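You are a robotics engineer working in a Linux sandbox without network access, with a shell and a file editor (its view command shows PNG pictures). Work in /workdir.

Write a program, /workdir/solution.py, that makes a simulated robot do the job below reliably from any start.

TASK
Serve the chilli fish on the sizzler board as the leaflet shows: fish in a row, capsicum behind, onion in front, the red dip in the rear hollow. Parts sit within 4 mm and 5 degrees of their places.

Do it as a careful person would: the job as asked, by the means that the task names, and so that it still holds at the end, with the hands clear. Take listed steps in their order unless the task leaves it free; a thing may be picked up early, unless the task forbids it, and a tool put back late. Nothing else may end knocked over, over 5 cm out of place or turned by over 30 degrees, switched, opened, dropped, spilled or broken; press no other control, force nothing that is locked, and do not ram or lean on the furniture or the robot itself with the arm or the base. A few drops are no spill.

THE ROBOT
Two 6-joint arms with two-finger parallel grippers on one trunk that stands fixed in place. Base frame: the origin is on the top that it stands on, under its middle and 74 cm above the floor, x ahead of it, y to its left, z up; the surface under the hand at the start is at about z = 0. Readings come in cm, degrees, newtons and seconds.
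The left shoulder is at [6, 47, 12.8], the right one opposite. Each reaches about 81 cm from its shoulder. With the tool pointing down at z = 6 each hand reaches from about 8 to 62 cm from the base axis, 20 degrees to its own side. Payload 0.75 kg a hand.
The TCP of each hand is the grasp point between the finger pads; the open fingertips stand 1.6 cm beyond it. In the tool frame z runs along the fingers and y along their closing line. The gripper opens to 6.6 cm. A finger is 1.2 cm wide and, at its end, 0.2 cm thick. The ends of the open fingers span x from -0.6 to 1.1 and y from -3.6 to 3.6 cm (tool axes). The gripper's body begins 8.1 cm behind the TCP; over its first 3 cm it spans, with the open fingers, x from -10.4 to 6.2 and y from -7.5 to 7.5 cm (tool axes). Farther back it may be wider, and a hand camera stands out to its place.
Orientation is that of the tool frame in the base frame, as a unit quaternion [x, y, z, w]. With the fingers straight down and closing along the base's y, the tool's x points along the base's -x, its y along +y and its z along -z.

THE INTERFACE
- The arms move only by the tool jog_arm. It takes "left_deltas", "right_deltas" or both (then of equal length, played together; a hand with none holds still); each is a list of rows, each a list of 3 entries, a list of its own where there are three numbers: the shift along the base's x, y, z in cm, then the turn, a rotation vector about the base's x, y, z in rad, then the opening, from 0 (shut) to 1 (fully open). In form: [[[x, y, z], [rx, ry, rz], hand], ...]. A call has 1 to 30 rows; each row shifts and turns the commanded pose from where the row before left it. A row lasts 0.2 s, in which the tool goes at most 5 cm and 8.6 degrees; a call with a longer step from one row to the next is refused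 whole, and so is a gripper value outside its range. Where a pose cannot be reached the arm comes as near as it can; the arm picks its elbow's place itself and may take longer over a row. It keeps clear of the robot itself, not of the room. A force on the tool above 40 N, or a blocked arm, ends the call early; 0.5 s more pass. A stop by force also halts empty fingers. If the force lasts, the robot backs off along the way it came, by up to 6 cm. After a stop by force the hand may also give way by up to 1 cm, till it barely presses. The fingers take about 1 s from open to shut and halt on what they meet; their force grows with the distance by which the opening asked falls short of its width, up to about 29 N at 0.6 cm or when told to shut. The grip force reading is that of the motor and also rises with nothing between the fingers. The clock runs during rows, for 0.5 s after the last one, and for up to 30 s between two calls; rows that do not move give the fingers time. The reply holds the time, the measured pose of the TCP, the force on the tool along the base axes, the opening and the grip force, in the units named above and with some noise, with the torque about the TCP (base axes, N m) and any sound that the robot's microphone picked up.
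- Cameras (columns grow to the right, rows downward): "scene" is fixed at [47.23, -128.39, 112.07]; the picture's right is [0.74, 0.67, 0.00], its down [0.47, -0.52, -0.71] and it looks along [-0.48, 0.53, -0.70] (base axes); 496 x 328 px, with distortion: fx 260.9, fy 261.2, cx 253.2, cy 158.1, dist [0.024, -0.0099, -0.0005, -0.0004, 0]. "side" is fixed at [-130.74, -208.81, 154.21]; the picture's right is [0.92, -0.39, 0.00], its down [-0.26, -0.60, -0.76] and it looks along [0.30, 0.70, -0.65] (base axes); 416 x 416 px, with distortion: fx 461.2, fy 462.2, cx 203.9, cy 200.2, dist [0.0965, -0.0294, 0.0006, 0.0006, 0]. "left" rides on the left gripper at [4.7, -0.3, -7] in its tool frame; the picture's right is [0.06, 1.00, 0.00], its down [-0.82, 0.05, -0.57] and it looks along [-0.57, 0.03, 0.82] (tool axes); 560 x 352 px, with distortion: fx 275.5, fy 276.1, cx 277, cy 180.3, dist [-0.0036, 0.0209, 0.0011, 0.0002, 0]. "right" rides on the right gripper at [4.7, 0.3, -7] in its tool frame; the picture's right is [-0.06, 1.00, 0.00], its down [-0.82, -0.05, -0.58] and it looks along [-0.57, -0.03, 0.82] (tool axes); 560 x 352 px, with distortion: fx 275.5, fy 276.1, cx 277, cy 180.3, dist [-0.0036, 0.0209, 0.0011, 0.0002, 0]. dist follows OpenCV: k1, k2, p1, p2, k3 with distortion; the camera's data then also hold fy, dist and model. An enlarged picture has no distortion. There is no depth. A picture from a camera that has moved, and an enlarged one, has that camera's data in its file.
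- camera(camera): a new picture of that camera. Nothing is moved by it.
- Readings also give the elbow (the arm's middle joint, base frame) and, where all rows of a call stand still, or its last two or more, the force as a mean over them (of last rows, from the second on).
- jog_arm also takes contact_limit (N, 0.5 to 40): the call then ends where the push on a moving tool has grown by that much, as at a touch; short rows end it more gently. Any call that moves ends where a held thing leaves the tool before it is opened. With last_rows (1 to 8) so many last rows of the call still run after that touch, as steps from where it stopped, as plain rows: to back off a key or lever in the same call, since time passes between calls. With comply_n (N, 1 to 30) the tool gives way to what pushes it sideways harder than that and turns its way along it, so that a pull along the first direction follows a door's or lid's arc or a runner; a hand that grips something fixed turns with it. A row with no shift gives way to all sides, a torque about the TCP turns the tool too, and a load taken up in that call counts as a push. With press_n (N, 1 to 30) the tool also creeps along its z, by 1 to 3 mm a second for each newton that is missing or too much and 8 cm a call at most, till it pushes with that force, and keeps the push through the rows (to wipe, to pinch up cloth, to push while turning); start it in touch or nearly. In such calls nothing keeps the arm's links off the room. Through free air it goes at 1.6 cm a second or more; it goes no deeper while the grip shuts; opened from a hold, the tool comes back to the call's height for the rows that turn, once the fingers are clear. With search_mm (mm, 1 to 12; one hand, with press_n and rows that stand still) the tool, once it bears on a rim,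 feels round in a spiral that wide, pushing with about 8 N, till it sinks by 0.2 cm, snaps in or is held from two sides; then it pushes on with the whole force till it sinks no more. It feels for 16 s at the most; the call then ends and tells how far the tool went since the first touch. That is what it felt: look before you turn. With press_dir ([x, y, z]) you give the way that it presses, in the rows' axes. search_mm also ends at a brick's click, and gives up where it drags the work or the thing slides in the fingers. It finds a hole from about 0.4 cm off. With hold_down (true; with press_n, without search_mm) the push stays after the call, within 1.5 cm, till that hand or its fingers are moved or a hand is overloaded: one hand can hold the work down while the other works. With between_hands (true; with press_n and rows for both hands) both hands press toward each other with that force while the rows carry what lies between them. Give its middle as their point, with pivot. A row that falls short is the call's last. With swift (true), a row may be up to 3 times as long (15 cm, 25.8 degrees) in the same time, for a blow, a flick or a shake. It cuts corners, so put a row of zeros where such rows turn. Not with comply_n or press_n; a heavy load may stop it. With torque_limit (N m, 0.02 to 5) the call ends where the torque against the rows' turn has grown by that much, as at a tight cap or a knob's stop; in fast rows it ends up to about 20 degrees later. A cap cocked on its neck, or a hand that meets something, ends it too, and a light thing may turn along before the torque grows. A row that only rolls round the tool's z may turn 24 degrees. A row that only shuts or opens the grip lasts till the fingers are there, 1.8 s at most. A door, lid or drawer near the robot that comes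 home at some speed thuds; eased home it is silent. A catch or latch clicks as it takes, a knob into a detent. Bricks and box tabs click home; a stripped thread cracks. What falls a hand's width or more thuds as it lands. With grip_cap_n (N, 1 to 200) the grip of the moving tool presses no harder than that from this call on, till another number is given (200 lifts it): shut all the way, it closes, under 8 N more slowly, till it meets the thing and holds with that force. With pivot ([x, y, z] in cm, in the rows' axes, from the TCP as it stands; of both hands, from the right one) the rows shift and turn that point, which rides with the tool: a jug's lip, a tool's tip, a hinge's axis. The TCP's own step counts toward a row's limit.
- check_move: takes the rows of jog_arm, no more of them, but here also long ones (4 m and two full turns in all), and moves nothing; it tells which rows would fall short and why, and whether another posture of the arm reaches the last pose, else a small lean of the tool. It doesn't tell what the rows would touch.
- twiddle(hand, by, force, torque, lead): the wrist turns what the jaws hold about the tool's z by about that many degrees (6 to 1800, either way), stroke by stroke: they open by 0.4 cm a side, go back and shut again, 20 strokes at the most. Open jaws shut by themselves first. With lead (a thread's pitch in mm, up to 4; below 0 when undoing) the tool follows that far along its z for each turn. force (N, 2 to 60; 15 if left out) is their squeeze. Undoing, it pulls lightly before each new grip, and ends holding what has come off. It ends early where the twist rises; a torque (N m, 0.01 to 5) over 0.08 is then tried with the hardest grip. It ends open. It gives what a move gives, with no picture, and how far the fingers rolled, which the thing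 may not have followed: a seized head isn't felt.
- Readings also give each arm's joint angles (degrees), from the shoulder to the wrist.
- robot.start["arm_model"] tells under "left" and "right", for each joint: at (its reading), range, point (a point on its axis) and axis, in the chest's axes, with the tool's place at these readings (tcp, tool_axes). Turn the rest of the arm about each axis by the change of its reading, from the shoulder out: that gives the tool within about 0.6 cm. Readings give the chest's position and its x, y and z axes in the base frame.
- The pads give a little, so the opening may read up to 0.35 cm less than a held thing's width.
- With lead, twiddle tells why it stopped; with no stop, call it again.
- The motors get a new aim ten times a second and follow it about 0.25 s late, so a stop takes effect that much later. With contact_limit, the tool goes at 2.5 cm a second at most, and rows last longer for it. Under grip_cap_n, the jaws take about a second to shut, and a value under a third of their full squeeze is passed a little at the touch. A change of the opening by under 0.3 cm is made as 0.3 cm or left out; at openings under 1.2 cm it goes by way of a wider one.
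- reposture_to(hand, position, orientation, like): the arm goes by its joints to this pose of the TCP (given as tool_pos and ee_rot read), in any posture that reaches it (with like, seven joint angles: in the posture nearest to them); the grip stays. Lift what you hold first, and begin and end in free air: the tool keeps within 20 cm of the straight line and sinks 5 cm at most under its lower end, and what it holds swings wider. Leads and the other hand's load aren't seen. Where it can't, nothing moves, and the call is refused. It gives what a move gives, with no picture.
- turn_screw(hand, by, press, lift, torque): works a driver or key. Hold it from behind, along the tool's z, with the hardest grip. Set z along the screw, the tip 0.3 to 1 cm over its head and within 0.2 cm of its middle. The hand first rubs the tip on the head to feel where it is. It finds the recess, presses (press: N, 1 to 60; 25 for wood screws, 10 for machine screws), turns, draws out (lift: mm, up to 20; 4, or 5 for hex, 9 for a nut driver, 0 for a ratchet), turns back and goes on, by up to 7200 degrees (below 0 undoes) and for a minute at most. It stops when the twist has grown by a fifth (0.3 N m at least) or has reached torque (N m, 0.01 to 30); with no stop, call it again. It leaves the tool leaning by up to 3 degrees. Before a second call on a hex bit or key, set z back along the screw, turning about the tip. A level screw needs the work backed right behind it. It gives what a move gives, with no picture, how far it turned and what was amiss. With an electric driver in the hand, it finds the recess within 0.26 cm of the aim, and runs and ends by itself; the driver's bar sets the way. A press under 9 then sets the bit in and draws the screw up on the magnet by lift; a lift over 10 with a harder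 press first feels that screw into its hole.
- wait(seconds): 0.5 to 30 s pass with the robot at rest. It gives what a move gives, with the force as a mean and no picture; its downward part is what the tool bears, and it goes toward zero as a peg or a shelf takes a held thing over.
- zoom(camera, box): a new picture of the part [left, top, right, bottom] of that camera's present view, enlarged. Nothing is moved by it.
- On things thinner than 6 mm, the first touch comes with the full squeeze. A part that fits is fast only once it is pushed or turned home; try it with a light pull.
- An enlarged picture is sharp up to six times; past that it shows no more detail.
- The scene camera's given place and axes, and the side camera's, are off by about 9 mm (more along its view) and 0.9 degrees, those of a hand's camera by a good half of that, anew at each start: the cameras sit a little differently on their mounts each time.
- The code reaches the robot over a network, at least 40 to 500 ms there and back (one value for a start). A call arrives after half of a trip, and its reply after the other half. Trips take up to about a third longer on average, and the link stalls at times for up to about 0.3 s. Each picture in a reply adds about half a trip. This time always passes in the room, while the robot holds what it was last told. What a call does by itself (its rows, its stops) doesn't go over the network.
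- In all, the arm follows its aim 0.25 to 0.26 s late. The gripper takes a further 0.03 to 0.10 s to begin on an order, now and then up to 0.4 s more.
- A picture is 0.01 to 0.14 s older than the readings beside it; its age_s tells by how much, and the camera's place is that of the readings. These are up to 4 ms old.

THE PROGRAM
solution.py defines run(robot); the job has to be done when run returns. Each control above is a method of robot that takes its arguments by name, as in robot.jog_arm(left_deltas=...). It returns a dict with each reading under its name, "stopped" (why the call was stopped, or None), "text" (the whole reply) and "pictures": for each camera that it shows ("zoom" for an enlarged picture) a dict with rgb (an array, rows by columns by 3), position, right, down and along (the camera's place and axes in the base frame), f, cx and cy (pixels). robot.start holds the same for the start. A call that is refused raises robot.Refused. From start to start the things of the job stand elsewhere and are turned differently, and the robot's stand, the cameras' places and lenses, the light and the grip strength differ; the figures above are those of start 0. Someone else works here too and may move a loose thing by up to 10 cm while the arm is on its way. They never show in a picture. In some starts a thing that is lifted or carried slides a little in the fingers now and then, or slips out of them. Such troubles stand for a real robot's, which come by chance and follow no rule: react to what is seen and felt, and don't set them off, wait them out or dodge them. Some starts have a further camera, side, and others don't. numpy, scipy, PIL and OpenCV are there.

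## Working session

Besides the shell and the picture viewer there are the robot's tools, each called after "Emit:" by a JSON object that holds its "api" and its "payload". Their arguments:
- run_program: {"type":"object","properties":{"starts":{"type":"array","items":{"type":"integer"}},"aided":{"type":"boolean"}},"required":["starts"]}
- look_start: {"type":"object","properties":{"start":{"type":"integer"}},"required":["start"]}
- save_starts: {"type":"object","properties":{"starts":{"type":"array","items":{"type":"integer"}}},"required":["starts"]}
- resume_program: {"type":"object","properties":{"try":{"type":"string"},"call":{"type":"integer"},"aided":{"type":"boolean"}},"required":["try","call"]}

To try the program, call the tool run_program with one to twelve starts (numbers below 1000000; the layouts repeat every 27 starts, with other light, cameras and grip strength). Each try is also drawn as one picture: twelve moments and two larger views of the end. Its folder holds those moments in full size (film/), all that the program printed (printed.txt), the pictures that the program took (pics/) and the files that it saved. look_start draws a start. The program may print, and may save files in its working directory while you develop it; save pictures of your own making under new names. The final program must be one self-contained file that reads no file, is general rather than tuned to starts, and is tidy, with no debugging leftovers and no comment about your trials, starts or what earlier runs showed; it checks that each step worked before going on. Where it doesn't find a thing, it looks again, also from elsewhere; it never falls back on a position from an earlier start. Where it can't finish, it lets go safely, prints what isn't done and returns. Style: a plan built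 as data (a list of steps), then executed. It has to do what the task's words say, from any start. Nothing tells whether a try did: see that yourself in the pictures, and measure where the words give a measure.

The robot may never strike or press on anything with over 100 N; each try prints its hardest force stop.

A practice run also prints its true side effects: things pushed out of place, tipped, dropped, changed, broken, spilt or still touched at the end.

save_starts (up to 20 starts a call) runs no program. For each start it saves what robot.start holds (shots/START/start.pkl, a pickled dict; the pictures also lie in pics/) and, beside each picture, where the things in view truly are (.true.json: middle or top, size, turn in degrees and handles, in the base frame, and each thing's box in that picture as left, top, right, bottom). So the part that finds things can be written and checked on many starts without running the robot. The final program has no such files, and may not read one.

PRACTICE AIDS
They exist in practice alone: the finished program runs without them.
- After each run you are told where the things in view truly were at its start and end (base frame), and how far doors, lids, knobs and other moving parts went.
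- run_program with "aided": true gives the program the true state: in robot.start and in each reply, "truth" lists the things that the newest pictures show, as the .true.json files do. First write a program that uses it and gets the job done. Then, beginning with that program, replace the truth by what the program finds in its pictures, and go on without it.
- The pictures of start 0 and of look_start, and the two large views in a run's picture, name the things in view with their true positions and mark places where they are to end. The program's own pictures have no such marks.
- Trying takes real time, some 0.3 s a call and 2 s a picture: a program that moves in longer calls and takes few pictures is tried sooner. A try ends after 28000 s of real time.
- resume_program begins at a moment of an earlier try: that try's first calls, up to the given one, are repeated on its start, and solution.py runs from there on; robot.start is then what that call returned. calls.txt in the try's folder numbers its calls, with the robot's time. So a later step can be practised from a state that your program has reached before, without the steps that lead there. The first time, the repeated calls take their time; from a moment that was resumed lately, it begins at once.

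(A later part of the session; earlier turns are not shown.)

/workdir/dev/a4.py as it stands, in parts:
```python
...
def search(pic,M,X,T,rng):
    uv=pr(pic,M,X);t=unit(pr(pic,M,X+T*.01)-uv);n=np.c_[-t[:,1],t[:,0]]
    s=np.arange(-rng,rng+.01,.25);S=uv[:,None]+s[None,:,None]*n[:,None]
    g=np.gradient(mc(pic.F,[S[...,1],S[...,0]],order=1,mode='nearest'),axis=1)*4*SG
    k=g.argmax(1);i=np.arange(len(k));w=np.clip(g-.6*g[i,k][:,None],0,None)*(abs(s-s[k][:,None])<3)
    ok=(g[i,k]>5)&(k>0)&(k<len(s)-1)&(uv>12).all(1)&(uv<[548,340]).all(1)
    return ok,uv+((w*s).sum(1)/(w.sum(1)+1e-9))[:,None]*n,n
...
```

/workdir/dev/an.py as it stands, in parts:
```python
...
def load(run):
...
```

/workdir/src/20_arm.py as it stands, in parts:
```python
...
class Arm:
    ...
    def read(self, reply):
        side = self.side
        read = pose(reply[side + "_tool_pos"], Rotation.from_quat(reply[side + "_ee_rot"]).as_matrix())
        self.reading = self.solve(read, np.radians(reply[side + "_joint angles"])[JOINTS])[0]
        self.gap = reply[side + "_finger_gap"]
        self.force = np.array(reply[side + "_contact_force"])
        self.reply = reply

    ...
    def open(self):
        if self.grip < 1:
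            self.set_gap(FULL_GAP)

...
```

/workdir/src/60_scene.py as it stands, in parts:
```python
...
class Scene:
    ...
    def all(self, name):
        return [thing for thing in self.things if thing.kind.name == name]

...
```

```bash
cd /workdir && cat > dev/z6.py <<'E'
"""when do dish and board move, after the dish was served"""
import pickle,sys,glob,re,numpy as np
np.set_printoptions(precision=2,suppress=True,linewidth=200)
for run in sorted(sum([glob.glob('/workdir/runs/%s*'%p) for p in sys.argv[1:]],[])):
    L=pickle.load(open(run+'/log.pkl','rb'));N=open(run+'/notes.txt').read().split('\n')
    ctx={};leg='';what=''
    for l in N:
        if l.startswith('CHECK'): what=l.split()[1]
        if l.startswith('LEG'): leg=what+' '+re.sub(r' +',' ',l)[4:]
        m=re.search(r'pic (\d+)',l)
        if m: ctx[int(m.group(1))]=(l.split()[0],leg)
    last={};print('==',run[-13:])
    for i,e in enumerate(L):
        for t in e['out'].get('truth') or []:
            k='board' if 'board' in t['name'] else 'dish' if 'dish' in t['name'] else None
            if not k: continue
            p=np.array(t['centre'][:2])
            if k in last and np.abs(p-last[k][0]).max()>.15:
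                c=ctx.get(max([j for j in ctx if j<=i],default=0),('',''))
                if not c[1].startswith('dish') or k=='board': print(k,'pics %d-%d'%(last[k][1],i),p-last[k][0],c[0],c[1][:120])
                last[k]=(p,i)
            elif k not in last: last[k]=(p,i)
            elif (p==last[k][0]).all(): last[k]=(p,i)
E
python3 dev/z6.py 021 020 | cut -c1-175
```

```text
== s/020_start33
== s/020_start34
== s/020_start35
== s/020_start36
== s/020_start38
board pics 80-81 [ 0.1 -0.2] feel dish left [0. 6.75 1.3 ] 0.70 tip 0.69 lean 9 cost 8.4 [36.93 48.57] -> [39.2 12.24 1.4 ] -95 tilt 0
dish pics 81-736 [0.2 0. ] feel onion left [0. 0.35 0.8 ] 3.65 tip 0.25 lean 0 cost 6.5 [27.55 -0.37] -> [34.75 8.06 1.9 ] -96 tilt 0
== s/020_start39
board pics 80-81 [ 0.4 -0.2] feel dish left [0. 6.75 1.3 ] 0.70 tip 0.64 lean 4 cost 7.0 [40.24 48.84] -> [38.5 13.38 1.4 ] -87 tilt 0
== s/020_start43
== s/020_start44
board pics 78-80 [0.3 0. ] feel dish left [0. 6.75 1.3 ] 0.70 tip 0.64 lean -4 cost 6.8 [38.08 48.66] -> [38.21 12.81 1.4 ] -82 tilt 0
dish pics 79-677 [0.1 0.2] feel onion left [0. 1. 0.8] 3.80 tip 0.35 lean 10 cost 6.7 [30.26 -1.67] -> [33.9 16.76 1.9 ] -83 tilt 0
== s/020_start45
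dish pics 184-804 [ 0.1 -0.2] feel onion left [0. 0.35 0.8 ] 3.65 tip 0.25 lean 0 cost 6.6 [27.55 -2.1 ] -> [33.14 7.39 1.9 ] -87 tilt 0
== s/020_start51
board pics 78-79 [ 0.4 -0.1] feel dish left [0. 6.75 1.3 ] 0.70 tip 0.59 lean 0 cost 6.2 [37.05 50.19] -> [36.2 17.33 1.4 ] -91 tilt 0
== s/021_start30
dish pics 78-822 [ 0.1 -0.2] feel onion left [0. 0.35 0.8 ] 3.65 tip 0.25 lean 0 cost 6.6 [28.66 -0.92] -> [34.5 8.29 1.9 ] -87 tilt 0
board pics 1020-1021 [ 0.2 -0.1] feel dish left [ 0. -6.75 1.3 ] 0.70 tip 0.59 lean 0 cost 6.2 [38.54 12.77] -> [38.31 12.99 1.4 ] -87 tilt 0
== s/021_start32
board pics 81-124 [0.2 0. ] home dish left [ 0. -6.75 1.3 ] 0.70 tip 0.59 lean 0 cost 6.2 [39.15 12.95] -> [38.8 13. 1.4] -86 tilt 0
== s/021_start40
== s/021_start41
dish pics 139-201 [-0.1  0.2] feel fish left [0. 0.35 1.3 ] 4.55 tip 0.40 lean 0 cost 5.0 [27.68 -0.77] -> [37.44 21.11 1.9 ] 1 tilt 0
== s/021_start42
== s/021_start46
== s/021_start47
== s/021_start49
dish pics 138-567 [ 0.2 -0.2] feel capsicum left [0. 1. 0.8] 3.80 tip 0.25 lean 0 cost 5.3 [27.06 -0.72] -> [41.83 8.41 1.9 ] -90 tilt 0
board pics 684-901 [ 0.2 -0.1] feel dish left [ 0. -6.75 1.3 ] 0.70 tip 0.59 lean 0 cost 6.2 [37.92 12.62] -> [37.77 13.01 1.4 ] -91 tilt 0
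== s/021_start50
board pics 923-1697 [ 0.2 -0.1] home capsicum left [0. 0.35 0.8 ] 3.65 tip 0.25 lean 0 cost 16.7 [43.65 12.4 ] -> [42.47 12.46 1.9 ] -94 tilt 0
dish pics 1696-1765 [ 0.2 -0.1] home capsicum left [0. 0.35 0.8 ] 3.65 tip 0.35 lean 10 cost 17.5 [42.89 3.46] -> [41.76 3.49 1.9 ] -94 tilt 0
== s/021_start61
dish pics 245-670 [-0.1  0.2] feel onion left [0. 0.35 0.8 ] 3.65 tip 0.25 lean 0 cost 6.5 [35.03 7.31] -> [34.86 7.6 1.9 ] -92 tilt 0
```

```bash
cd /workdir && wc -l src/*.py && cat src/10_geom.py src/20_arm.py
```

```text
   96 src/10_geom.py
  207 src/20_arm.py
  217 src/30_view.py
  208 src/40_shapes.py
  126 src/45_sight.py
   68 src/50_calib.py
  178 src/55_kinds.py
  230 src/60_scene.py
   89 src/65_route.py
  473 src/70_work.py
   27 src/80_plan.py
 1919 total
import collections
import contextlib
import copy
import itertools

import cv2
import numpy as np
from scipy import ndimage
from scipy.spatial.transform import Rotation


# ------------------------------------------------------------------ geometry
# Poses are 4 x 4 matrices in cm; yaws are in degrees.

UP = np.array([0.0, 0.0, 1.0])
DOWN = np.diag([-1.0, 1.0, -1.0])


def turn(rotvec):
    return cv2.Rodrigues(np.asarray(rotvec, float))[0]


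def rotvec_of(matrix):
    return Rotation.from_matrix(matrix[:3, :3]).as_rotvec()


def pose(position=(0, 0, 0), rotation=np.eye(3)):
    result = np.eye(4)
    result[:3, :3], result[:3, 3] = rotation, position
    return result


def flat(x=0.0, y=0.0, z=0.0, yaw=0.0):
    """The pose of something that stands level."""
    return pose((x, y, z), turn(UP * np.radians(yaw)))


def inverse(frame):
    return pose(-frame[:3, :3].T @ frame[:3, 3], frame[:3, :3].T)


def place(frame, points):
    return np.asarray(points, float) @ frame[:3, :3].T + frame[:3, 3]


def moved(frames, shift):
    result = np.array(frames)
    result[..., :3, 3] += shift
    return result


def offset(frame, goal):
    """Shift and rotation vector from one pose to another, along the base axes."""
    return np.r_[goal[:3, 3] - frame[:3, 3], cv2.Rodrigues(goal[:3, :3] @ frame[:3, :3].T)[0].ravel()]


def apart(first, second):
    """The level distance between two poses."""
    return np.linalg.norm(first[:2, 3] - second[:2, 3])


def shifted(frame, step):
    """A pose moved by a shift and a rotation vector about its origin, both along the base axes."""
    return pose(frame[:3, 3] + step[:3], turn(step[3:]) @ frame[:3, :3])


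def yaw_of(frame):
    return np.degrees(np.arctan2(frame[1, 0] - frame[0, 1], frame[0, 0] + frame[1, 1]))


def tilt_of(frame):
    return np.degrees(np.arccos(np.clip(frame[2, 2], -1, 1)))


def levelled(frame, pivot):
    """A pose set level by turning it about one of its points."""
    return flat(*place(frame, pivot), yaw_of(frame)) @ pose(-np.asarray(pivot, float))


def wrap(angle, period=360.0):
    return (angle + period / 2) % period - period / 2


def unit(vectors):
    return vectors / (np.linalg.norm(vectors, axis=-1, keepdims=True) + 1e-12)


def at_height(points, z):
    return np.c_[points, np.zeros(len(points)) + z]


def tool_pose(position, yaw=0.0, lean=0.0):
    """Fingers down, the camera looking toward yaw; lean tips the fingers that way."""
    return pose(position, turn(UP * np.radians(yaw)) @ turn([0, -np.radians(lean), 0]) @ DOWN)


# ------------------------------------------------------------------ the arms

JOINTS = [0, 1, 3, 4, 5, 6]
FULL_GAP = 6.6
FULL_SPAN = 59.3
FULL_TURN = 75.3
FULL_PITCH = 119.0
STILL = [[0, 0, 0], [0, 0, 0]]


class Trouble(Exception):
    """A step did not work; the message says why."""


def camera_pose(picture):
    axes = np.transpose([picture["right"], picture["down"], picture["along"]])
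    return pose(picture["position"], Rotation.from_matrix(axes).as_matrix())


class Arm:
    """One arm. Its pose follows from the readings, the calibrated joint bias and the drift seen on the spot."""

    def __init__(self, robot, side):
        self.robot, self.side = robot, side
        self.sign = 1 if side == "left" else -1
        model = robot.start["arm_model"][side]
        chest = np.array(robot.start["chest position"], float)
        self.rest = np.radians(model["at"])[JOINTS]
        self.range = np.radians(model["range"])[JOINTS]
        self.points = np.array(model["point"])[JOINTS] + chest
        self.axes = unit(np.array(model["axis"], float)[JOINTS])
        self.tool = pose(model["tcp"] + chest, Rotation.from_matrix(np.transpose(model["tool_axes"])).as_matrix())
        self.shoulder = self.points[1]
        self.upper, self.fore, self.hand = np.linalg.norm(
            np.diff([*self.points[[1, 2, 4]], self.tool[:3, 3]], axis=0), axis=1)
        self.bias = np.zeros(6)
        self.drift = np.eye(4)
        self.slack = np.zeros(6)
        self.grip = 1.0
        self.read(robot.start)
        self.given_mount = inverse(self.pose) @ camera_pose(robot.start["pictures"][side])
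        self.mount = self.given_mount

    def forward(self, q):
        """The tool's pose, and a point and the axis of each joint."""
        frame, points, axes = np.eye(4), [], []
        for point, axis, angle in zip(self.points, self.axes, q - self.rest):
            points.append(frame[:3, :3] @ point + frame[:3, 3])
            axes.append(frame[:3, :3] @ axis)
            rotation = turn(axis * angle)
            frame = frame @ pose(point - rotation @ point, rotation)
        return frame @ self.tool, np.array(points), np.array(axes)

    def solve(self, goal, q):
        """Joint angles for a pose, and whether they reach it within the joints' limits."""
        q = np.array(q, float)
        for _ in range(40):
            frame, points, axes = self.forward(q)
            error = offset(frame, goal) * [1, 1, 1, 20, 20, 20]
            if np.abs(error).max() < 1e-3:
                break
            jacobian = np.vstack([np.cross(axes, frame[:3, 3] - points).T, 20 * axes.T])
            step = np.linalg.solve(jacobian.T @ jacobian + 0.05 * np.eye(6), jacobian.T @ error)
            q += step * min(1, 0.3 / np.abs(step).max())
        return q, np.minimum(q - self.range[:, 0], self.range[:, 1] - q).min() > 0.01 and np.abs(error).max() < 0.03

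    def behind(self, tools, distance):
        """The point that lies so far up the hand, seen from the shoulder."""
        return tools[..., :3, 3] - distance * tools[..., :3, 2] - self.shoulder

    def wrist(self, tools):
        """For poses: how far the wrist is from the shoulder, and by how many degrees it is bent and rolled."""
        wrist = self.behind(tools, self.hand)
        span = np.linalg.norm(wrist, axis=-1, keepdims=True)
        bend = np.arccos(np.clip((span ** 2 + self.fore ** 2 - self.upper ** 2) / (2 * span * self.fore), -1, 1))
        slope = np.arcsin(wrist[..., 2:] / span) - bend
        forearm = np.concatenate([unit(wrist[..., :2]) * np.cos(slope), np.sin(slope)], -1)
        x, y, z = np.moveaxis((forearm[..., None] * tools[..., :3, :3]).sum(-2), -1, 0)
        return span[..., 0], np.degrees(np.arccos(np.clip(z, -1, 1))), np.degrees(np.arctan2(-y, -x))

    def overturn(self, tools):
        """By how many degrees poses would turn the shoulder too far inward."""
        return -self.sign * self.bearing(tools, self.hand) - np.degrees(self.bias[0]) - FULL_TURN

    def strain(self, tools):
        """How near poses are to the edge of the reach: 0 well inside, 1 at the edge, infinite beyond."""
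        span, pitch, roll = self.wrist(tools)
        near = 15.3 + 2.7 * np.minimum(1, 2 * np.abs(np.sin(np.radians(roll))))
        body = np.linalg.norm(self.behind(tools, 9)[..., :2], axis=-1)
        worst = 1 + np.max([(span - FULL_SPAN) / 5, (pitch - FULL_PITCH) / 14, (20 - pitch) / 15,
                            (np.abs(roll) - 160) / 20, (near - body) / 3, self.overturn(tools) / 8], axis=0)
        return np.where(worst > 1, np.inf, np.maximum(worst, 0) ** 2)

    def drawn_in(self, tool):
        """A pose moved toward the shoulder, away from it or round it till the arm reaches it. A load shortens it."""
        back = self.sign * np.radians(max(self.overturn(tool), 0)) * np.cross(UP, self.behind(tool, self.hand))
        steps = np.arange(-400, 201) / 20
        tools = moved([tool] * len(steps), back + steps[:, None] * unit(self.behind(tool, 9) * [1, 1, 0]))
        span, pitch, _ = self.wrist(tools)
        body = np.linalg.norm(self.behind(tools, 9)[:, :2], axis=1)
        excess = [10 * (span + (self.grip == 0) - FULL_SPAN), 10 * (18 - body), 1.5 * (pitch - FULL_PITCH - 2)]
        return tools[(np.maximum(excess, 0).sum(0) + np.abs(steps)).argmin()]

    def bearing(self, tools, distance=0):
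        x, y, _ = np.moveaxis(self.behind(tools, distance), -1, 0)
        return np.degrees(np.arctan2(y, x))

    def way(self, goal, step):
        """Poses along the straight way to a pose, turning the way round that the wrist can."""
        ends = self.pose, goal
        rough = [self.bearing(tool, self.hand) + self.wrist(tool)[2] for tool in ends]
        yaws = [yaw + wrap(yaw_of(tool @ pose(rotation=DOWN)) - yaw) for tool, yaw in zip(ends, rough)]
        leans = [rotvec_of(inverse(tool_pose(UP, yaw)) @ tool) for tool, yaw in zip(ends, yaws)]
        rolls = [yaw - self.bearing(tool) for tool, yaw in zip(ends, yaws)]
        spots = [tool[:3, 3] for tool in ends]
        angle = abs(yaws[1] - yaws[0]) + np.degrees(np.linalg.norm(leans[1] - leans[0]))
        count = int(np.ceil(max(np.linalg.norm(spots[1] - spots[0]) / step, angle / min(6.0, 3 * step), 1)))
        tools = []
        for share in np.arange(count + 1) / count:
            spot, roll, lean = (a + share * (b - a) for a, b in (spots, rolls, leans))
            tools.append(tool_pose(spot, roll + self.bearing(pose(spot))) @ pose(rotation=turn(lean)))
        return tools

    def read(self, reply):
        side = self.side
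        read = pose(reply[side + "_tool_pos"], Rotation.from_quat(reply[side + "_ee_rot"]).as_matrix())
        self.reading = self.solve(read, np.radians(reply[side + "_joint angles"])[JOINTS])[0]
        self.gap = reply[side + "_finger_gap"]
        self.force = np.array(reply[side + "_contact_force"])
        self.reply = reply

    @property
    def pose(self):
        return self.drift @ self.forward(self.reading + self.bias)[0]

    def send(self, rows, **options):
        reply = self.robot.jog_arm(**{self.side + "_deltas": rows}, **options)
        self.read(reply)
        return reply["stopped"]

    def dead_band(self, q):
        """By how much the command leads each joint in the middle of its dead band, and half that band's width."""
        reach = np.hypot(*(self.forward(q)[1][4] - self.shoulder)[:2])
        return (np.radians([0, -0.1 - 0.025 * reach, -0.45, 0, 0, 0]),
                np.radians([0.09, 0.18 + 0.02 * reach, 0.31, 0.03, 0.06, 0.07]))

    def follow(self, tools, rest=1):
        """Passes through poses, leading each joint by its friction, then stands still for some rows."""
        before, slack, run, rows = self.reading, self.slack, np.zeros(6), []
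        sag, band = self.dead_band(before)
        aim = self.forward(before + sag + slack * band)[0]
        for tool in tools:
            q, reached = self.solve(inverse(self.drift) @ tool, before + self.bias)
            if not reached:
                raise Trouble("a pose is out of the %s arm's reach" % self.side)
            q -= self.bias
            push = np.clip((q - before) / np.radians(0.08), -1, 1)
            slack = slack + np.abs(push) * (np.sign(push) - slack)
            run = np.where(run * push > -1e-9, run, 0) + q - before
            sag, band = self.dead_band(q)
            step = offset(aim, self.forward(q + sag + slack * band)[0])
            pieces = int(max(np.linalg.norm(step[:3]) / 4.8, np.linalg.norm(step[3:]) / 0.145)) + 1
            rows += [[list(step[:3] / pieces), list(step[3:] / pieces), self.grip]] * pieces
            aim, before = shifted(aim, step), q
        rows += [STILL + [self.grip]] * rest
        for first in range(0, len(rows), 30):
            stopped = self.send(rows[first:first + 30])
            if stopped:
                self.slack = np.ones(6) * [0, 1, 1, 0, 0, 0]
                raise Trouble("the %s arm was stopped (%s)" % (self.side, stopped))
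        excess = self.reading - before
        run = np.degrees(run + excess)
        self.slack = np.where((run * slack > 0.15) | (np.abs(run) > 1), np.sign(run), np.clip(slack - excess / band, -1, 1))

    def eased(self, goal):
        """A goal without a last small lift, which the shoulder's friction would spoil."""
        rise = goal[2, 3] - self.pose[2, 3]
        return moved(goal, -rise * UP) if 0 < rise < 0.3 else goal

    def miss(self, goal):
        return np.abs(offset(self.pose, self.eased(goal)) * [1, 1, 1, 6, 6, 6]).max()

    def go(self, goal, step=3.0, within=1.0, tries=3, press=np.inf):
        """Moves straight to a pose, by step cm a row, and tries again till it is within so many cm or presses down."""
        for _ in range(tries):
            self.follow(self.way(self.eased(goal), step)[1:], 1 if within > 0.3 else 4)
            if self.miss(goal) < within or self.force[2] > press:
                break
        if self.miss(goal) > within + 1.2:
            raise Trouble("the %s hand does not get where it should" % self.side)

    def glide(self, goal, step):
        """Moves straight toward a pose, as far as the arm reaches."""
        self.follow([self.drawn_in(tool) for tool in self.way(goal, step)[1:]])

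    def set_gap(self, gap, **options):
        self.grip = float(np.clip(gap / FULL_GAP, 0, 1))
        self.send([STILL + [self.grip]] * 3, **options)

    def open(self):
        if self.grip < 1:
            self.set_gap(FULL_GAP)

    def look(self):
        return View(self.robot.camera(camera=self.side)["pictures"][self.side], self)
```

```bash
cd /workdir && cat src/70_work.py
```

```text
# ------------------------------------------------------------------ the work

# Places for the hands, as x, y to the hand's own side, yaw toward that side, and lean.
PARK = (26, 40, 0, 0)
SURVEYS = [[(43, 14, 0, 0), (28, 6, 0, -18), (25, 26, 0, -18), (37, 34, 0, -18), (43, 54, 0, -18), (28, 54, 0, -18)],
           [(32, 58, 0, -12), (34, 46, 70, -6), (34, 42, -70, -6), (32, 24, -90, -6), (30, 8, -90, -6), (30, 6, 0, -6)]]
# Where the hands look at the board from, as x, y to the hand's own side and z, to calibrate the joints.
BOARD_LOOKS = [(-4, 36, 14), (2, 28, 24), (10, 24, 16), (0, 10, 14), (-14, 6, 13), (-12, 18, 25), (-18, 24, 13)]
# A step is given up after so many moves; each trouble counts as three.
PATIENCE = 30
# By what factor a thing may be farther off than its step allows, once it has been passed or moved often.
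LENIENCE = 1.25


def slide_of(tool):
    """The way up that runs along the fingers' faces."""
    return unit(UP - tool[2, 1] * tool[:3, 1])


class Load:
    """A thing in hand. Its hold is its pose in the tool frame, and its origin where it was taken from."""

    def __init__(self, arm, thing, grip, shape):
        self.arm, self.thing, self.grip, self.shape, self.origin = arm, thing, grip, shape, thing.frame
        self.hold = self.first_hold = inverse(arm.pose) @ thing.frame

    def cloud(self):
        return place(self.hold, self.thing.kind.cloud)

    def guesses(self, tool):
        """Poses that the thing may have now: as it was taken, as last seen, slid down, or swung about the pinch."""
        pinch, frame = self.grip.pinch, tool @ self.hold
        sag = unit(np.cross(place(frame, self.thing.kind.cloud.mean(0)) - place(frame, pinch), -UP))
        swung = [shifted(frame @ pose(pinch), np.r_[0, 0, 0, sag * np.radians(angle)]) @ pose(-pinch)
                 for angle in (7, 14, -7, 21, -14, 28, -21, 35)]
        guesses = [tool @ self.first_hold, frame, moved(frame, -0.6 * slide_of(tool)), *swung]
        return guesses[1:] if self.thing.kind.bears else guesses

    def measure(self, view):
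        """Takes up how the thing lies between the fingers."""
        kind = self.thing.kind
        if self.arm.gap < max(self.grip.width - 1.2, 0.15):
            raise Trouble("the %s has left the fingers" % kind.name)
        sigma = ((0.1, 0.1, 0.1, 0.08, 0.08, 0.03) if kind.bears else
                 (0.2, 0.2, 0.2, 0.04, 0.04, 0.04 if kind.turns == 1 else 0.001))
        found = best((fit(self.shape, [view], guess, sigma, 0.7, (), self.grip.pinch)
                      for guess in self.guesses(view.tool)), 0.75)
        note("   feel", "%.2f %d %.2f" % found[1:], offset(view.tool @ self.first_hold @ pose(self.grip.pinch), found.frame @ pose(self.grip.pinch)) * [1, 1, 1, 57, 57, 57], "tilt %.1f gap %.2f" % (tilt_of(found.frame), self.arm.gap), truly(view, self.thing, found.frame))  #DBG
        if found.share > 0.4:
            self.hold = inverse(view.tool) @ found.frame
        elif len(self.shape.outline(view, found.frame)[0]) > 14:
            raise Trouble("the %s does not lie in the fingers as it should" % kind.name)
        self.thing.frame = view.tool @ self.hold

    def held(self):
        return self.arm.gap > 0.2 and "left the tool" not in (self.arm.reply["stopped"] or "")

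    def setting(self, frame):
        """The tool pose that sets the thing down at a pose, and how much higher it first touches."""
        kind, held = self.thing.kind, self.grip.tool @ self.hold
        level = levelled(held, self.grip.pinch)
        if kind.turns > 1:
            return frame @ pose(-level[:3, 3]) @ self.grip.tool, 0.0
        tool = frame @ inverse(level) @ self.grip.tool
        return tool, place(frame, kind.cloud)[:, 2].min() - place(tool, self.cloud())[:, 2].min()


class Waiter:
    """Serves things with both arms, one arm at a time."""

    def __init__(self, robot, plan):
        self.arms = [Arm(robot, side) for side in ("left", "right")]
        self.plan, self.scene, self.load = plan, None, None
        self.served = {}                        # the steps that are done, each with its thing
        self.passed = set()                     # the steps that have been done at some time
        self.spent = collections.Counter()      # the moves and troubles of each step
        self.aim = np.eye(4)                    # the tool pose last tried
        self.mishaps = []                       # the tool poses at which something went wrong
        self.troubles = {}                      # what last went wrong in each step

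    # Looking round.

    def stand(self, arm, x, y, yaw, lean):
        arm.drift = np.eye(4)
        goal = tool_pose((x, arm.sign * y, 23), arm.sign * yaw, lean)
        if self.scene is None:
            arm.glide(goal, 3.0)
        else:
            self.travel(arm, goal)

    def park(self, arm):
        if apart(arm.pose, flat(PARK[0], arm.sign * PARK[1])) > 3:
            self.stand(arm, *PARK)

    def sweep(self, places):
        views = []
        for arm in self.arms:
            self.take_over(arm)
            for spot in places:
                self.stand(arm, *spot)
                arm.open()
                views.append(arm.look())
        return views

    def calibrate(self):
        """Finds how the cameras sit and how far the joints' readings are off. Gives the views taken."""
        for arm in self.arms:
            arm.bias = np.zeros(6)
        views = self.sweep(SURVEYS[0])
        for arm in self.arms:
            share = calibrate_mount(arm, [view for view in views if view.arm is arm])
            note("mount", arm.side, "%.2f" % share)  #DBG
            if share < 0.6:
                raise Trouble("the %s camera does not show the fingers as it should" % arm.side)
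        for view in views:
            view.update()
        board, score = Overhead(views, "is wood", 2.0).find(36.6, 22, range(-180, 0, 3), 1)[0]
        if score < 0.3:
            raise Trouble("the board is not to be seen")
        for arm in self.arms[::-1]:
            self.take_over(arm)
            for x, y, z in BOARD_LOOKS:
                spot, target = place(flat(*board[:3, 3]), [(x, arm.sign * y, z), (0, arm.sign * 4, 2)])
                toward = target - spot
                lean = np.clip(np.degrees(np.arctan2(np.hypot(*toward[:2]) + 4, 7 - toward[2])) - 28, -12, 15)
                goal = arm.drawn_in(tool_pose(spot, np.degrees(np.arctan2(toward[1], toward[0])), lean))
                if arm.strain(moved(goal, -0.5 * UP)) <= 1 or arm.strain(goal) <= 1:
                    arm.glide(goal, 3.0)
                    views.append(arm.look())
        board, shares = calibrate_joints(views, board)
        note("board", board[:2, 3], yaw_of(board), np.array(shares), *(np.degrees(arm.bias) for arm in self.arms))  #DBG
        if np.percentile(shares, 35) < 0.55:
            raise Trouble("the views of the board do not agree")
        return views

    def survey(self):
        """Takes in the whole scene anew; looks again from elsewhere if something is missing."""
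        views = self.sweep(SURVEYS[0]) if self.scene else self.calibrate()
        before, self.scene = self.scene, Scene(views, self.scene)
        if self.scene.missing():
            self.scene = Scene(views + self.sweep(SURVEYS[1]), before, tumbled=True)
        note("SURVEY, missing", self.scene.missing())  #DBG
        self.served = {step: thing for step in self.served if self.scene.all(step.on)
                       for thing in self.scene.all(step.what) if self.error(step, thing.frame) < 2}

    def align(self, view, bearer, spot):
        """Aligns a view with a bearer round a spot; a served dish helps with the board. Gives the doubt."""
        for dish in self.scene.all("dish"):
            if bearer.kind.name == "board" and dish in self.served.values():
                self.scene.align(view, dish, spot)
        return self.scene.align(view, bearer, spot)

    def anchor(self, view, thing, seen, height):
        """Corrects the arm's drift so that a thing is seen where it is known to be, and measures those round it."""
        spot = place(thing.frame, thing.kind.middle)
        view.arm.drift = moved(view.arm.drift, (spot - place(seen, thing.kind.middle)) * [1, 1, height])
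        view.update()
        for other in self.scene.things:
            if other not in (thing, *self.served.values()) and not other.kind.bears and other.outside(spot) < 6:
                near = self.scene.sight(other, view, reach=0.4)
                if near.share > 0.6:
                    other.frame = self.scene.standing(other.kind, near.frame)

    def measure(self, view, thing):
        """Finds where a thing stands. The doubt of the fit that it gives includes that about the thing's bearer."""
        bearer = self.scene.bearer_of(thing)
        doubt = self.align(view, bearer, place(thing.frame, thing.kind.middle))
        found = self.scene.sight(thing, view, 0.68)
        note("   measure", thing.kind.name, "%.2f %d %.2f" % found[1:], found.frame[:3, 3], "%.1f" % yaw_of(found.frame), truly(view, thing, found.frame))  #DBG
        on_tray = bearer.kind.name == "tray"
        if found.share > 0.55:
            thing.frame = self.scene.standing(thing.kind, found.frame)
            self.anchor(view, thing, found.frame, on_tray or np.isinf(doubt))
        return found._replace(doubt=0.0 if on_tray else min(max(found.doubt, doubt), 1.0))

    def home(self, arm, thing, enough):
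        """Finds where the hand is against a thing that it is about to take. Gives the view."""
        kind, view, bearer = thing.kind, arm.look(), self.scene.bearer_of(thing)
        spot = place(thing.frame, kind.middle)
        aligned = bearer.kind.name != "tray" and self.align(view, bearer, spot) < np.inf
        found = self.scene.sight(thing, view, enough)
        note("   home", kind.name, "%.2f %d %.2f" % found[1:], found.frame[:3, 3], "%.1f" % yaw_of(found.frame), truly(view, thing, found.frame))  #DBG
        if found.share > 0.45:
            if abs(wrap(yaw_of(found.frame) - yaw_of(thing.frame))) > 3:
                thing.frame = flat(*spot, yaw_of(found.frame)) @ pose(-kind.middle)
            self.anchor(view, thing, found.frame, not aligned)
        elif found.count >= 22:
            raise Trouble("the %s is not where it was" % kind.name)
        return view

    def viewpoint(self, thing, tried):
        """An arm and a tool pose for a steep view of a thing, unlike those tried."""
        length, width, _ = np.ptp(thing.kind.cloud, axis=0)
        spot = place(thing.frame, thing.kind.cloud.mean(0) * [1, 1, 0] + UP)
        back, choices = (12 + 0.6 * length) * np.array([-0.3, 0, 0.95]), []
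        for arm in self.arms:
            for yaw in range(0, 360, 15):
                for lean in (-16, -8, 0, 10, 20, 30):
                    tool = tool_pose(spot, yaw, lean) @ pose(-arm.mount[:3, 3] - back)
                    way = np.linalg.norm(offset(arm.pose, tool) * [1, 1, 1, 10, 10, 10])
                    endwise = (length - width) / 4 * abs(np.cos(np.radians(yaw - yaw_of(thing.frame))))
                    cost = 2 * arm.strain(tool) + abs(lean + 14) / 15 + way / 25 + endwise
                    choices.append((cost + shunned(tool, self.mishaps + tried, 4), arm, tool))
        cost, arm, tool = min(choices, key=lambda choice: choice[0])
        if np.isinf(cost):
            raise Trouble("the %s is out of reach" % thing.kind.name)
        return arm, tool

    def inspect(self, thing, marginal):
        """Brings a hand's camera over a thing and measures it. Gives the last view.

        While that leaves doubt, or marginal holds for the pose found, it looks from elsewhere too.
        """
        tried, frames, weights = [], [], []
        for _ in range(3):
            arm, self.aim = self.viewpoint(thing, tried)
            tried.append(self.aim)
            view = self.look_from(arm, self.aim)
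            found = self.measure(view, thing)
            thing.upright = thing.upright or found.share > (0.78 if thing.kind.turns == 1 else 0.86)
            if not thing.upright:
                self.scene.examine(thing, [view] + [self.look_from(arm, self.aim @ pose((0, y, 0))) for y in (3.8, -3.8)])
                if not thing.upright:
                    return view
            elif found.share > 0.55:
                frames.append(thing.frame)
                weights.append(min(found.share / 0.7, 1) ** 8 / (found.doubt ** 2 + 0.05 ** 2))
                steps = [offset(thing.frame, frame) for frame in frames]
                thing.frame = shifted(thing.frame, np.average(steps, 0, weights))
                if sum(weights) > 95 and found.share > 0.66 and not marginal(thing.frame):
                    break
        if not frames:
            raise Trouble("the %s is not where it was" % thing.kind.name)
        return view

    # Moving.

    def take_over(self, arm):
        for other in self.arms:
            if other is not arm:
                self.park(other)

    def travel(self, arm, goal, step=2.5):
        """Takes the hand and what it holds to a pose, or as near above it as keeps them clear of everything."""
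        points, margin = hand_cloud(arm.gap, arm.gap), 1.5
        if self.load:
            points, margin = np.vstack([points, self.load.cloud()]), 1.0
        relief = self.scene.relief(self.load and self.load.thing)
        tools = arm.way(goal, step)
        lifts = []
        for tool in tools:
            spots = place(arm.drawn_in(moved(tool, 3 * UP)), points) - 3 * UP
            lifts.append(max((relief.top(spots, 1.2) + margin - spots[:, 2]).max(), 0))
        lifts = ndimage.maximum_filter1d(lifts, 3)
        if lifts[0] > 0.3:
            arm.glide(moved(tools[0], lifts[0] * UP), 1.5)
        if apart(arm.pose, goal) > 9:
            arm.drift = np.eye(4)
        tools = [arm.drawn_in(moved(tool, lift * UP)) for tool, lift in zip(tools, lifts)]
        arm.follow(tools[1:])
        if arm.miss(tools[-1]) > 0.8:
            arm.go(tools[-1], within=0.8)

    def look_from(self, arm, tool):
        self.take_over(arm)
        self.travel(arm, tool)
        arm.open()
        return arm.look()

    def pick(self, arm, thing, grip):
        kind = thing.kind
        self.aim = thing.frame @ grip.tool
        self.take_over(arm)
        self.travel(arm, self.aim @ pose((0, 0, -6)))
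        self.home(arm, thing, 0.68)
        relief = self.scene.relief(thing)
        room = room_for(kind, thing.frame, grip, relief)
        if room is None:
            raise Trouble("there is no room for the fingers at the %s" % kind.name)
        arm.set_gap(opening(grip, room))
        hand = place(thing.frame @ grip.tool, hand_cloud(opening(grip, room), grip.width))
        low = np.clip((relief.top(hand) + 0.1 - hand[:, 2]).max(), 0, kind.brush)
        high = max(kind.cloud[:, 2].max() + 0.5 - place(grip.tool, TIP)[2], 1.5)
        slide = slide_of(self.aim)
        for height, step in ((high, 1.5), (low + 0.35, 0.6)):
            arm.go(moved(thing.frame @ grip.tool, height * slide), step, 0.12, 2)
            view = self.home(arm, thing, 0.45)
        shape = kind.shape if kind.bears else Trace(kind.shape, view, thing.frame, self.scene.in_front(thing))
        self.aim = moved(thing.frame @ grip.tool, low * slide)
        arm.go(self.aim, 0.3, 0.15, 4, press=kind.force + 3)
        note("  at", room, offset(arm.pose, self.aim), arm.force)  #DBG
        if arm.pose[2, 3] - self.aim[2, 3] > 0.3:
            raise Trouble("the fingers do not get down beside the %s" % kind.name)
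        arm.set_gap(0, grip_cap_n=kind.force)
        note("  shut", arm.gap, grip.width, arm.reply[arm.side + "_finger_force"])  #DBG
        if not max(grip.width - 0.75, 0.2) < arm.gap < grip.width + 0.35:
            raise Trouble("the fingers did not close on the %s as they should" % kind.name)
        self.load = Load(arm, thing, grip, shape)
        lever = np.linalg.norm(kind.cloud - grip.pinch, axis=1).max()
        arm.go(arm.drawn_in(moved(arm.pose, (0.8 + 0.3 * lever) * UP)), 0.8)
        self.load.measure(arm.look())

    def aim_load(self, station):
        """Looks at the thing in hand and at where it is to go. Gives its setting."""
        load, frame, view = self.load, station.frame, self.load.arm.look()
        load.measure(view)
        if apart(load.origin, frame) > 1.5 or abs(wrap(yaw_of(load.origin) - yaw_of(frame))) > 20:
            self.align(view, station.bearer, place(frame, load.grip.pinch * [1, 1, 0]))
        note("  put", offset(load.arm.pose, load.setting(frame)[0]) * [1, 1, 1, 57, 57, 57], "%.2f" % load.setting(frame)[1])  #DBG
        return load.setting(frame)

    def put(self, station):
        arm, thing, grip, frame = self.load.arm, self.load.thing, self.load.grip, station.frame
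        kind, self.aim = thing.kind, frame @ grip.tool
        self.travel(arm, self.load.setting(frame)[0])
        tool, touch = self.aim_load(station)
        arm.go(arm.drawn_in(moved(tool, max(arm.pose[2, 3] - tool[2, 3], touch + 1) * UP)), 1.0, 0.15, 2)
        tool, touch = self.aim_load(station)
        arm.go(arm.drawn_in(moved(tool, (touch + 0.9) * UP)), 0.8, 0.1, 2)
        tool, touch = self.aim_load(station)
        hover = 0.4 if station.bearer.kind.name == "dish" else 0.7
        arm.go(arm.drawn_in(moved(tool, (touch + hover) * UP)), 0.3, 0.07, 3)
        for rub in kind.rubs:
            arm.follow(arm.way(moved(tool, frame[:3, :2] @ rub + kind.drop * UP), 0.25)[1:], 3)
            note("  rub", offset(arm.pose, tool) * [1, 1, 1, 57, 57, 57], arm.force)  #DBG
        arm.go(moved(tool, kind.drop * UP), 0.3, 0.15, 1)
        note("  set", offset(arm.pose, tool) * [1, 1, 1, 57, 57, 57], arm.force)  #DBG
        room = room_for(kind, frame, grip, self.scene.relief(thing)) or ROOMS[-1]
        arm.set_gap(max(opening(grip, room), arm.gap + 0.6))
        self.release(frame)
        arm.glide(moved(arm.pose, 2.8 * slide_of(arm.pose)), 0.6)

    def release(self, frame):
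        """Takes note that the thing in hand has been let go at a pose."""
        thing, self.load = self.load.thing, None
        if isinstance(thing.kind, Tumbled):
            spot, thing.kind = place(frame, thing.kind.middle), KINDS[thing.kind.name]
            frame = self.scene.standing(thing.kind, flat(*spot, yaw_of(frame)))
        thing.frame = frame
        if thing.kind.name == "lime":
            thing.upright = False

    def put_back(self):
        """Lowers the thing in hand to where it came from or, failing that, where it is. Gives its pose."""
        load, arm = self.load, self.load.arm
        with contextlib.suppress(Trouble):
            tool, touch = load.setting(load.origin)
            self.travel(arm, tool)
            arm.go(moved(tool, (touch / 2 + 0.2) * UP), 0.5, 0.3, 1)
            return load.origin
        frame = levelled(arm.pose @ load.hold, load.grip.pinch)
        frame[2, 3] = self.scene.relief(load.thing).top(place(frame, load.thing.kind.cloud)).max()
        if load.held():
            with contextlib.suppress(Trouble):
                arm.glide(moved(load.setting(frame)[0], 0.3 * UP), 0.5)
        return frame

    def let_go(self):
        """After trouble: sets down what is still held, and lifts the hands clear."""
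        if load := self.load:
            self.release(self.put_back() if load.held() else load.origin)
            load.arm.set_gap(max(load.arm.gap + 0.6, load.grip.width + 0.5))
        for arm in self.arms:
            if arm.pose[2, 3] < 15:
                arm.set_gap(max(arm.grip * FULL_GAP, arm.gap + 0.6 * (arm.grip == 0)))
                arm.glide(moved(arm.pose, 5 * slide_of(arm.pose)), 1.0)

    # Serving.

    def places(self, step):
        """A step's place by its bearer as that stands, and by the board."""
        bearers = [self.scene.one(step.on).frame, self.scene.one("board").frame @ flat(*DISH_SEAT)]
        return [frame @ flat(*step.seat) for frame in bearers[:1 + (step.on == "dish")]]

    def goal(self, step):
        places = self.places(step)
        return Station(self.scene.one(step.on), shifted(places[0], offset(places[0], places[-1]) / 2), 0.0)

    def error(self, step, frame):
        """How far a pose is off a step's place, as a multiple of what the step allows."""
        twists = [abs(wrap(yaw_of(frame) - yaw_of(goal))) * (KINDS[step.what].turns == 1) for goal in self.places(step)]
        return max(max(apart(frame, goal) for goal in self.places(step)) / step.shift, max(twists) / step.twist)

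    def choose(self, step):
        """The thing for a step: the one at its place, or else one that has strayed, or the easiest to bring."""
        goal, things = self.goal(step), self.scene.all(step.what)
        loose = [thing for thing in things if thing not in self.served.values()]
        places = [self.goal(other).frame for other in self.plan if other.what == step.what and other is not step]
        spare = [thing for thing in loose if all(apart(thing.frame, frame) > 1.5 for frame in places)]
        if not spare:
            raise Trouble("no %s is to be seen" % step.what)
        near = min(spare, key=lambda thing: apart(thing.frame, goal.frame))
        if len(spare) == 1 or self.scene.bearer_of(near).kind.name == "dish":
            return near
        return min(spare, key=lambda thing: first_leg(self.scene, self.arms, thing, goal, self.mishaps).cost
                   + apart(thing.frame, goal.frame) / 50)

    def check_neighbours(self, view, thing):
        """Takes back the steps whose things, next to one just set down, look as if they had been pushed."""
        for step, other in list(self.served.items()):
            if other is not thing and not other.kind.bears and other.outside(thing.frame[:3, 3]) < 5:
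                near = self.scene.sight(other, view)
                if near.count > 25 and (near.share < 0.5 or self.error(step, near.frame) > 1.5):
                    note("UNSERVE", step.what, near.share, self.error(step, near.frame))  #DBG
                    del self.served[step]

    def serve(self, step):
        """Brings a thing to its place and checks it there. The more often it has been moved, the more is let pass."""
        thing = self.choose(step)
        for moves in itertools.count():
            limit = LENIENCE if step in self.passed and not moves else np.clip(0.85 + 0.07 * moves, 1, LENIENCE)
            view = self.inspect(thing, lambda frame: min(limit, 1.05) < self.error(step, frame) < limit + 0.5)
            note("CHECK", step.what, moves, "%.2f %.1f" % (apart(thing.frame, self.goal(step).frame), wrap(yaw_of(thing.frame) - yaw_of(self.goal(step).frame))), "t=%d" % max(arm.reply["t"] for arm in self.arms), verdict(step))  #DBG
            if thing.upright and self.error(step, thing.frame) < limit:
                self.served[step] = thing
                self.passed.add(step)
                self.spent[step] = min(self.spent[step], PATIENCE - 6)
                if moves:
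                    self.check_neighbours(view, thing)
                return
            self.spent[step] += 1
            leg = first_leg(self.scene, self.arms, thing, self.goal(step), self.mishaps)
            if np.isinf(leg.cost) or self.spent[step] > PATIENCE:
                raise Trouble("the %s cannot be brought to its place" % step.what)
            note("LEG", leg.arm.side, leg.grip.pinch, leg.grip.width, "tip %.2f lean %d" % (place(leg.grip.tool, TIP)[2], np.degrees(np.arcsin(leg.grip.tool[2, 0]))), "cost %.1f" % leg.cost, leg.start[:2, 3], "->", leg.end.frame[:3, 3], "%d" % yaw_of(leg.end.frame), "tilt %d" % tilt_of(leg.end.frame))  #DBG
            thing.frame = leg.start
            self.pick(leg.arm, thing, leg.grip)
            self.put(leg.end)
            if thing.kind.bears and apart(leg.start, leg.end.frame) > 1.5:
                self.survey()
                thing = self.choose(step)

    def next_step(self, urgent):
        """The first step that is neither done nor given up; none if the first of all has been given up."""
        steps = [step for step in urgent + self.plan if step not in self.served and self.spent[step] < PATIENCE]
        return steps[0] if steps and self.spent[self.plan[0]] < PATIENCE else None

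    def go_through(self):
        """Does or checks each step of the plan in its order.

        After trouble it looks round and goes on from there, first of all with what may have been dropped.
        """
        self.served, unsure, urgent = {}, self.scene is None, []
        while step := self.next_step(urgent):
            try:
                if unsure:
                    self.let_go()
                    self.survey()
                else:
                    self.serve(step)
                    urgent = []
                unsure = False
            except Trouble as trouble:
                note("TROUBLE", step.what, trouble)  #DBG
                self.spent[step] += 3
                self.mishaps.append(self.aim)
                self.troubles[step], unsure = trouble, True
                urgent = [step] if self.load else urgent

    def work(self):
        """Goes through the plan till a whole round finds everything in its place."""
        spent = None
        while spent != self.spent:
            spent = self.spent.copy()
            note("ROUND")  #DBG
            self.go_through()

    def leave(self):
        self.let_go()
        for arm in self.arms:
            self.park(arm)
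```

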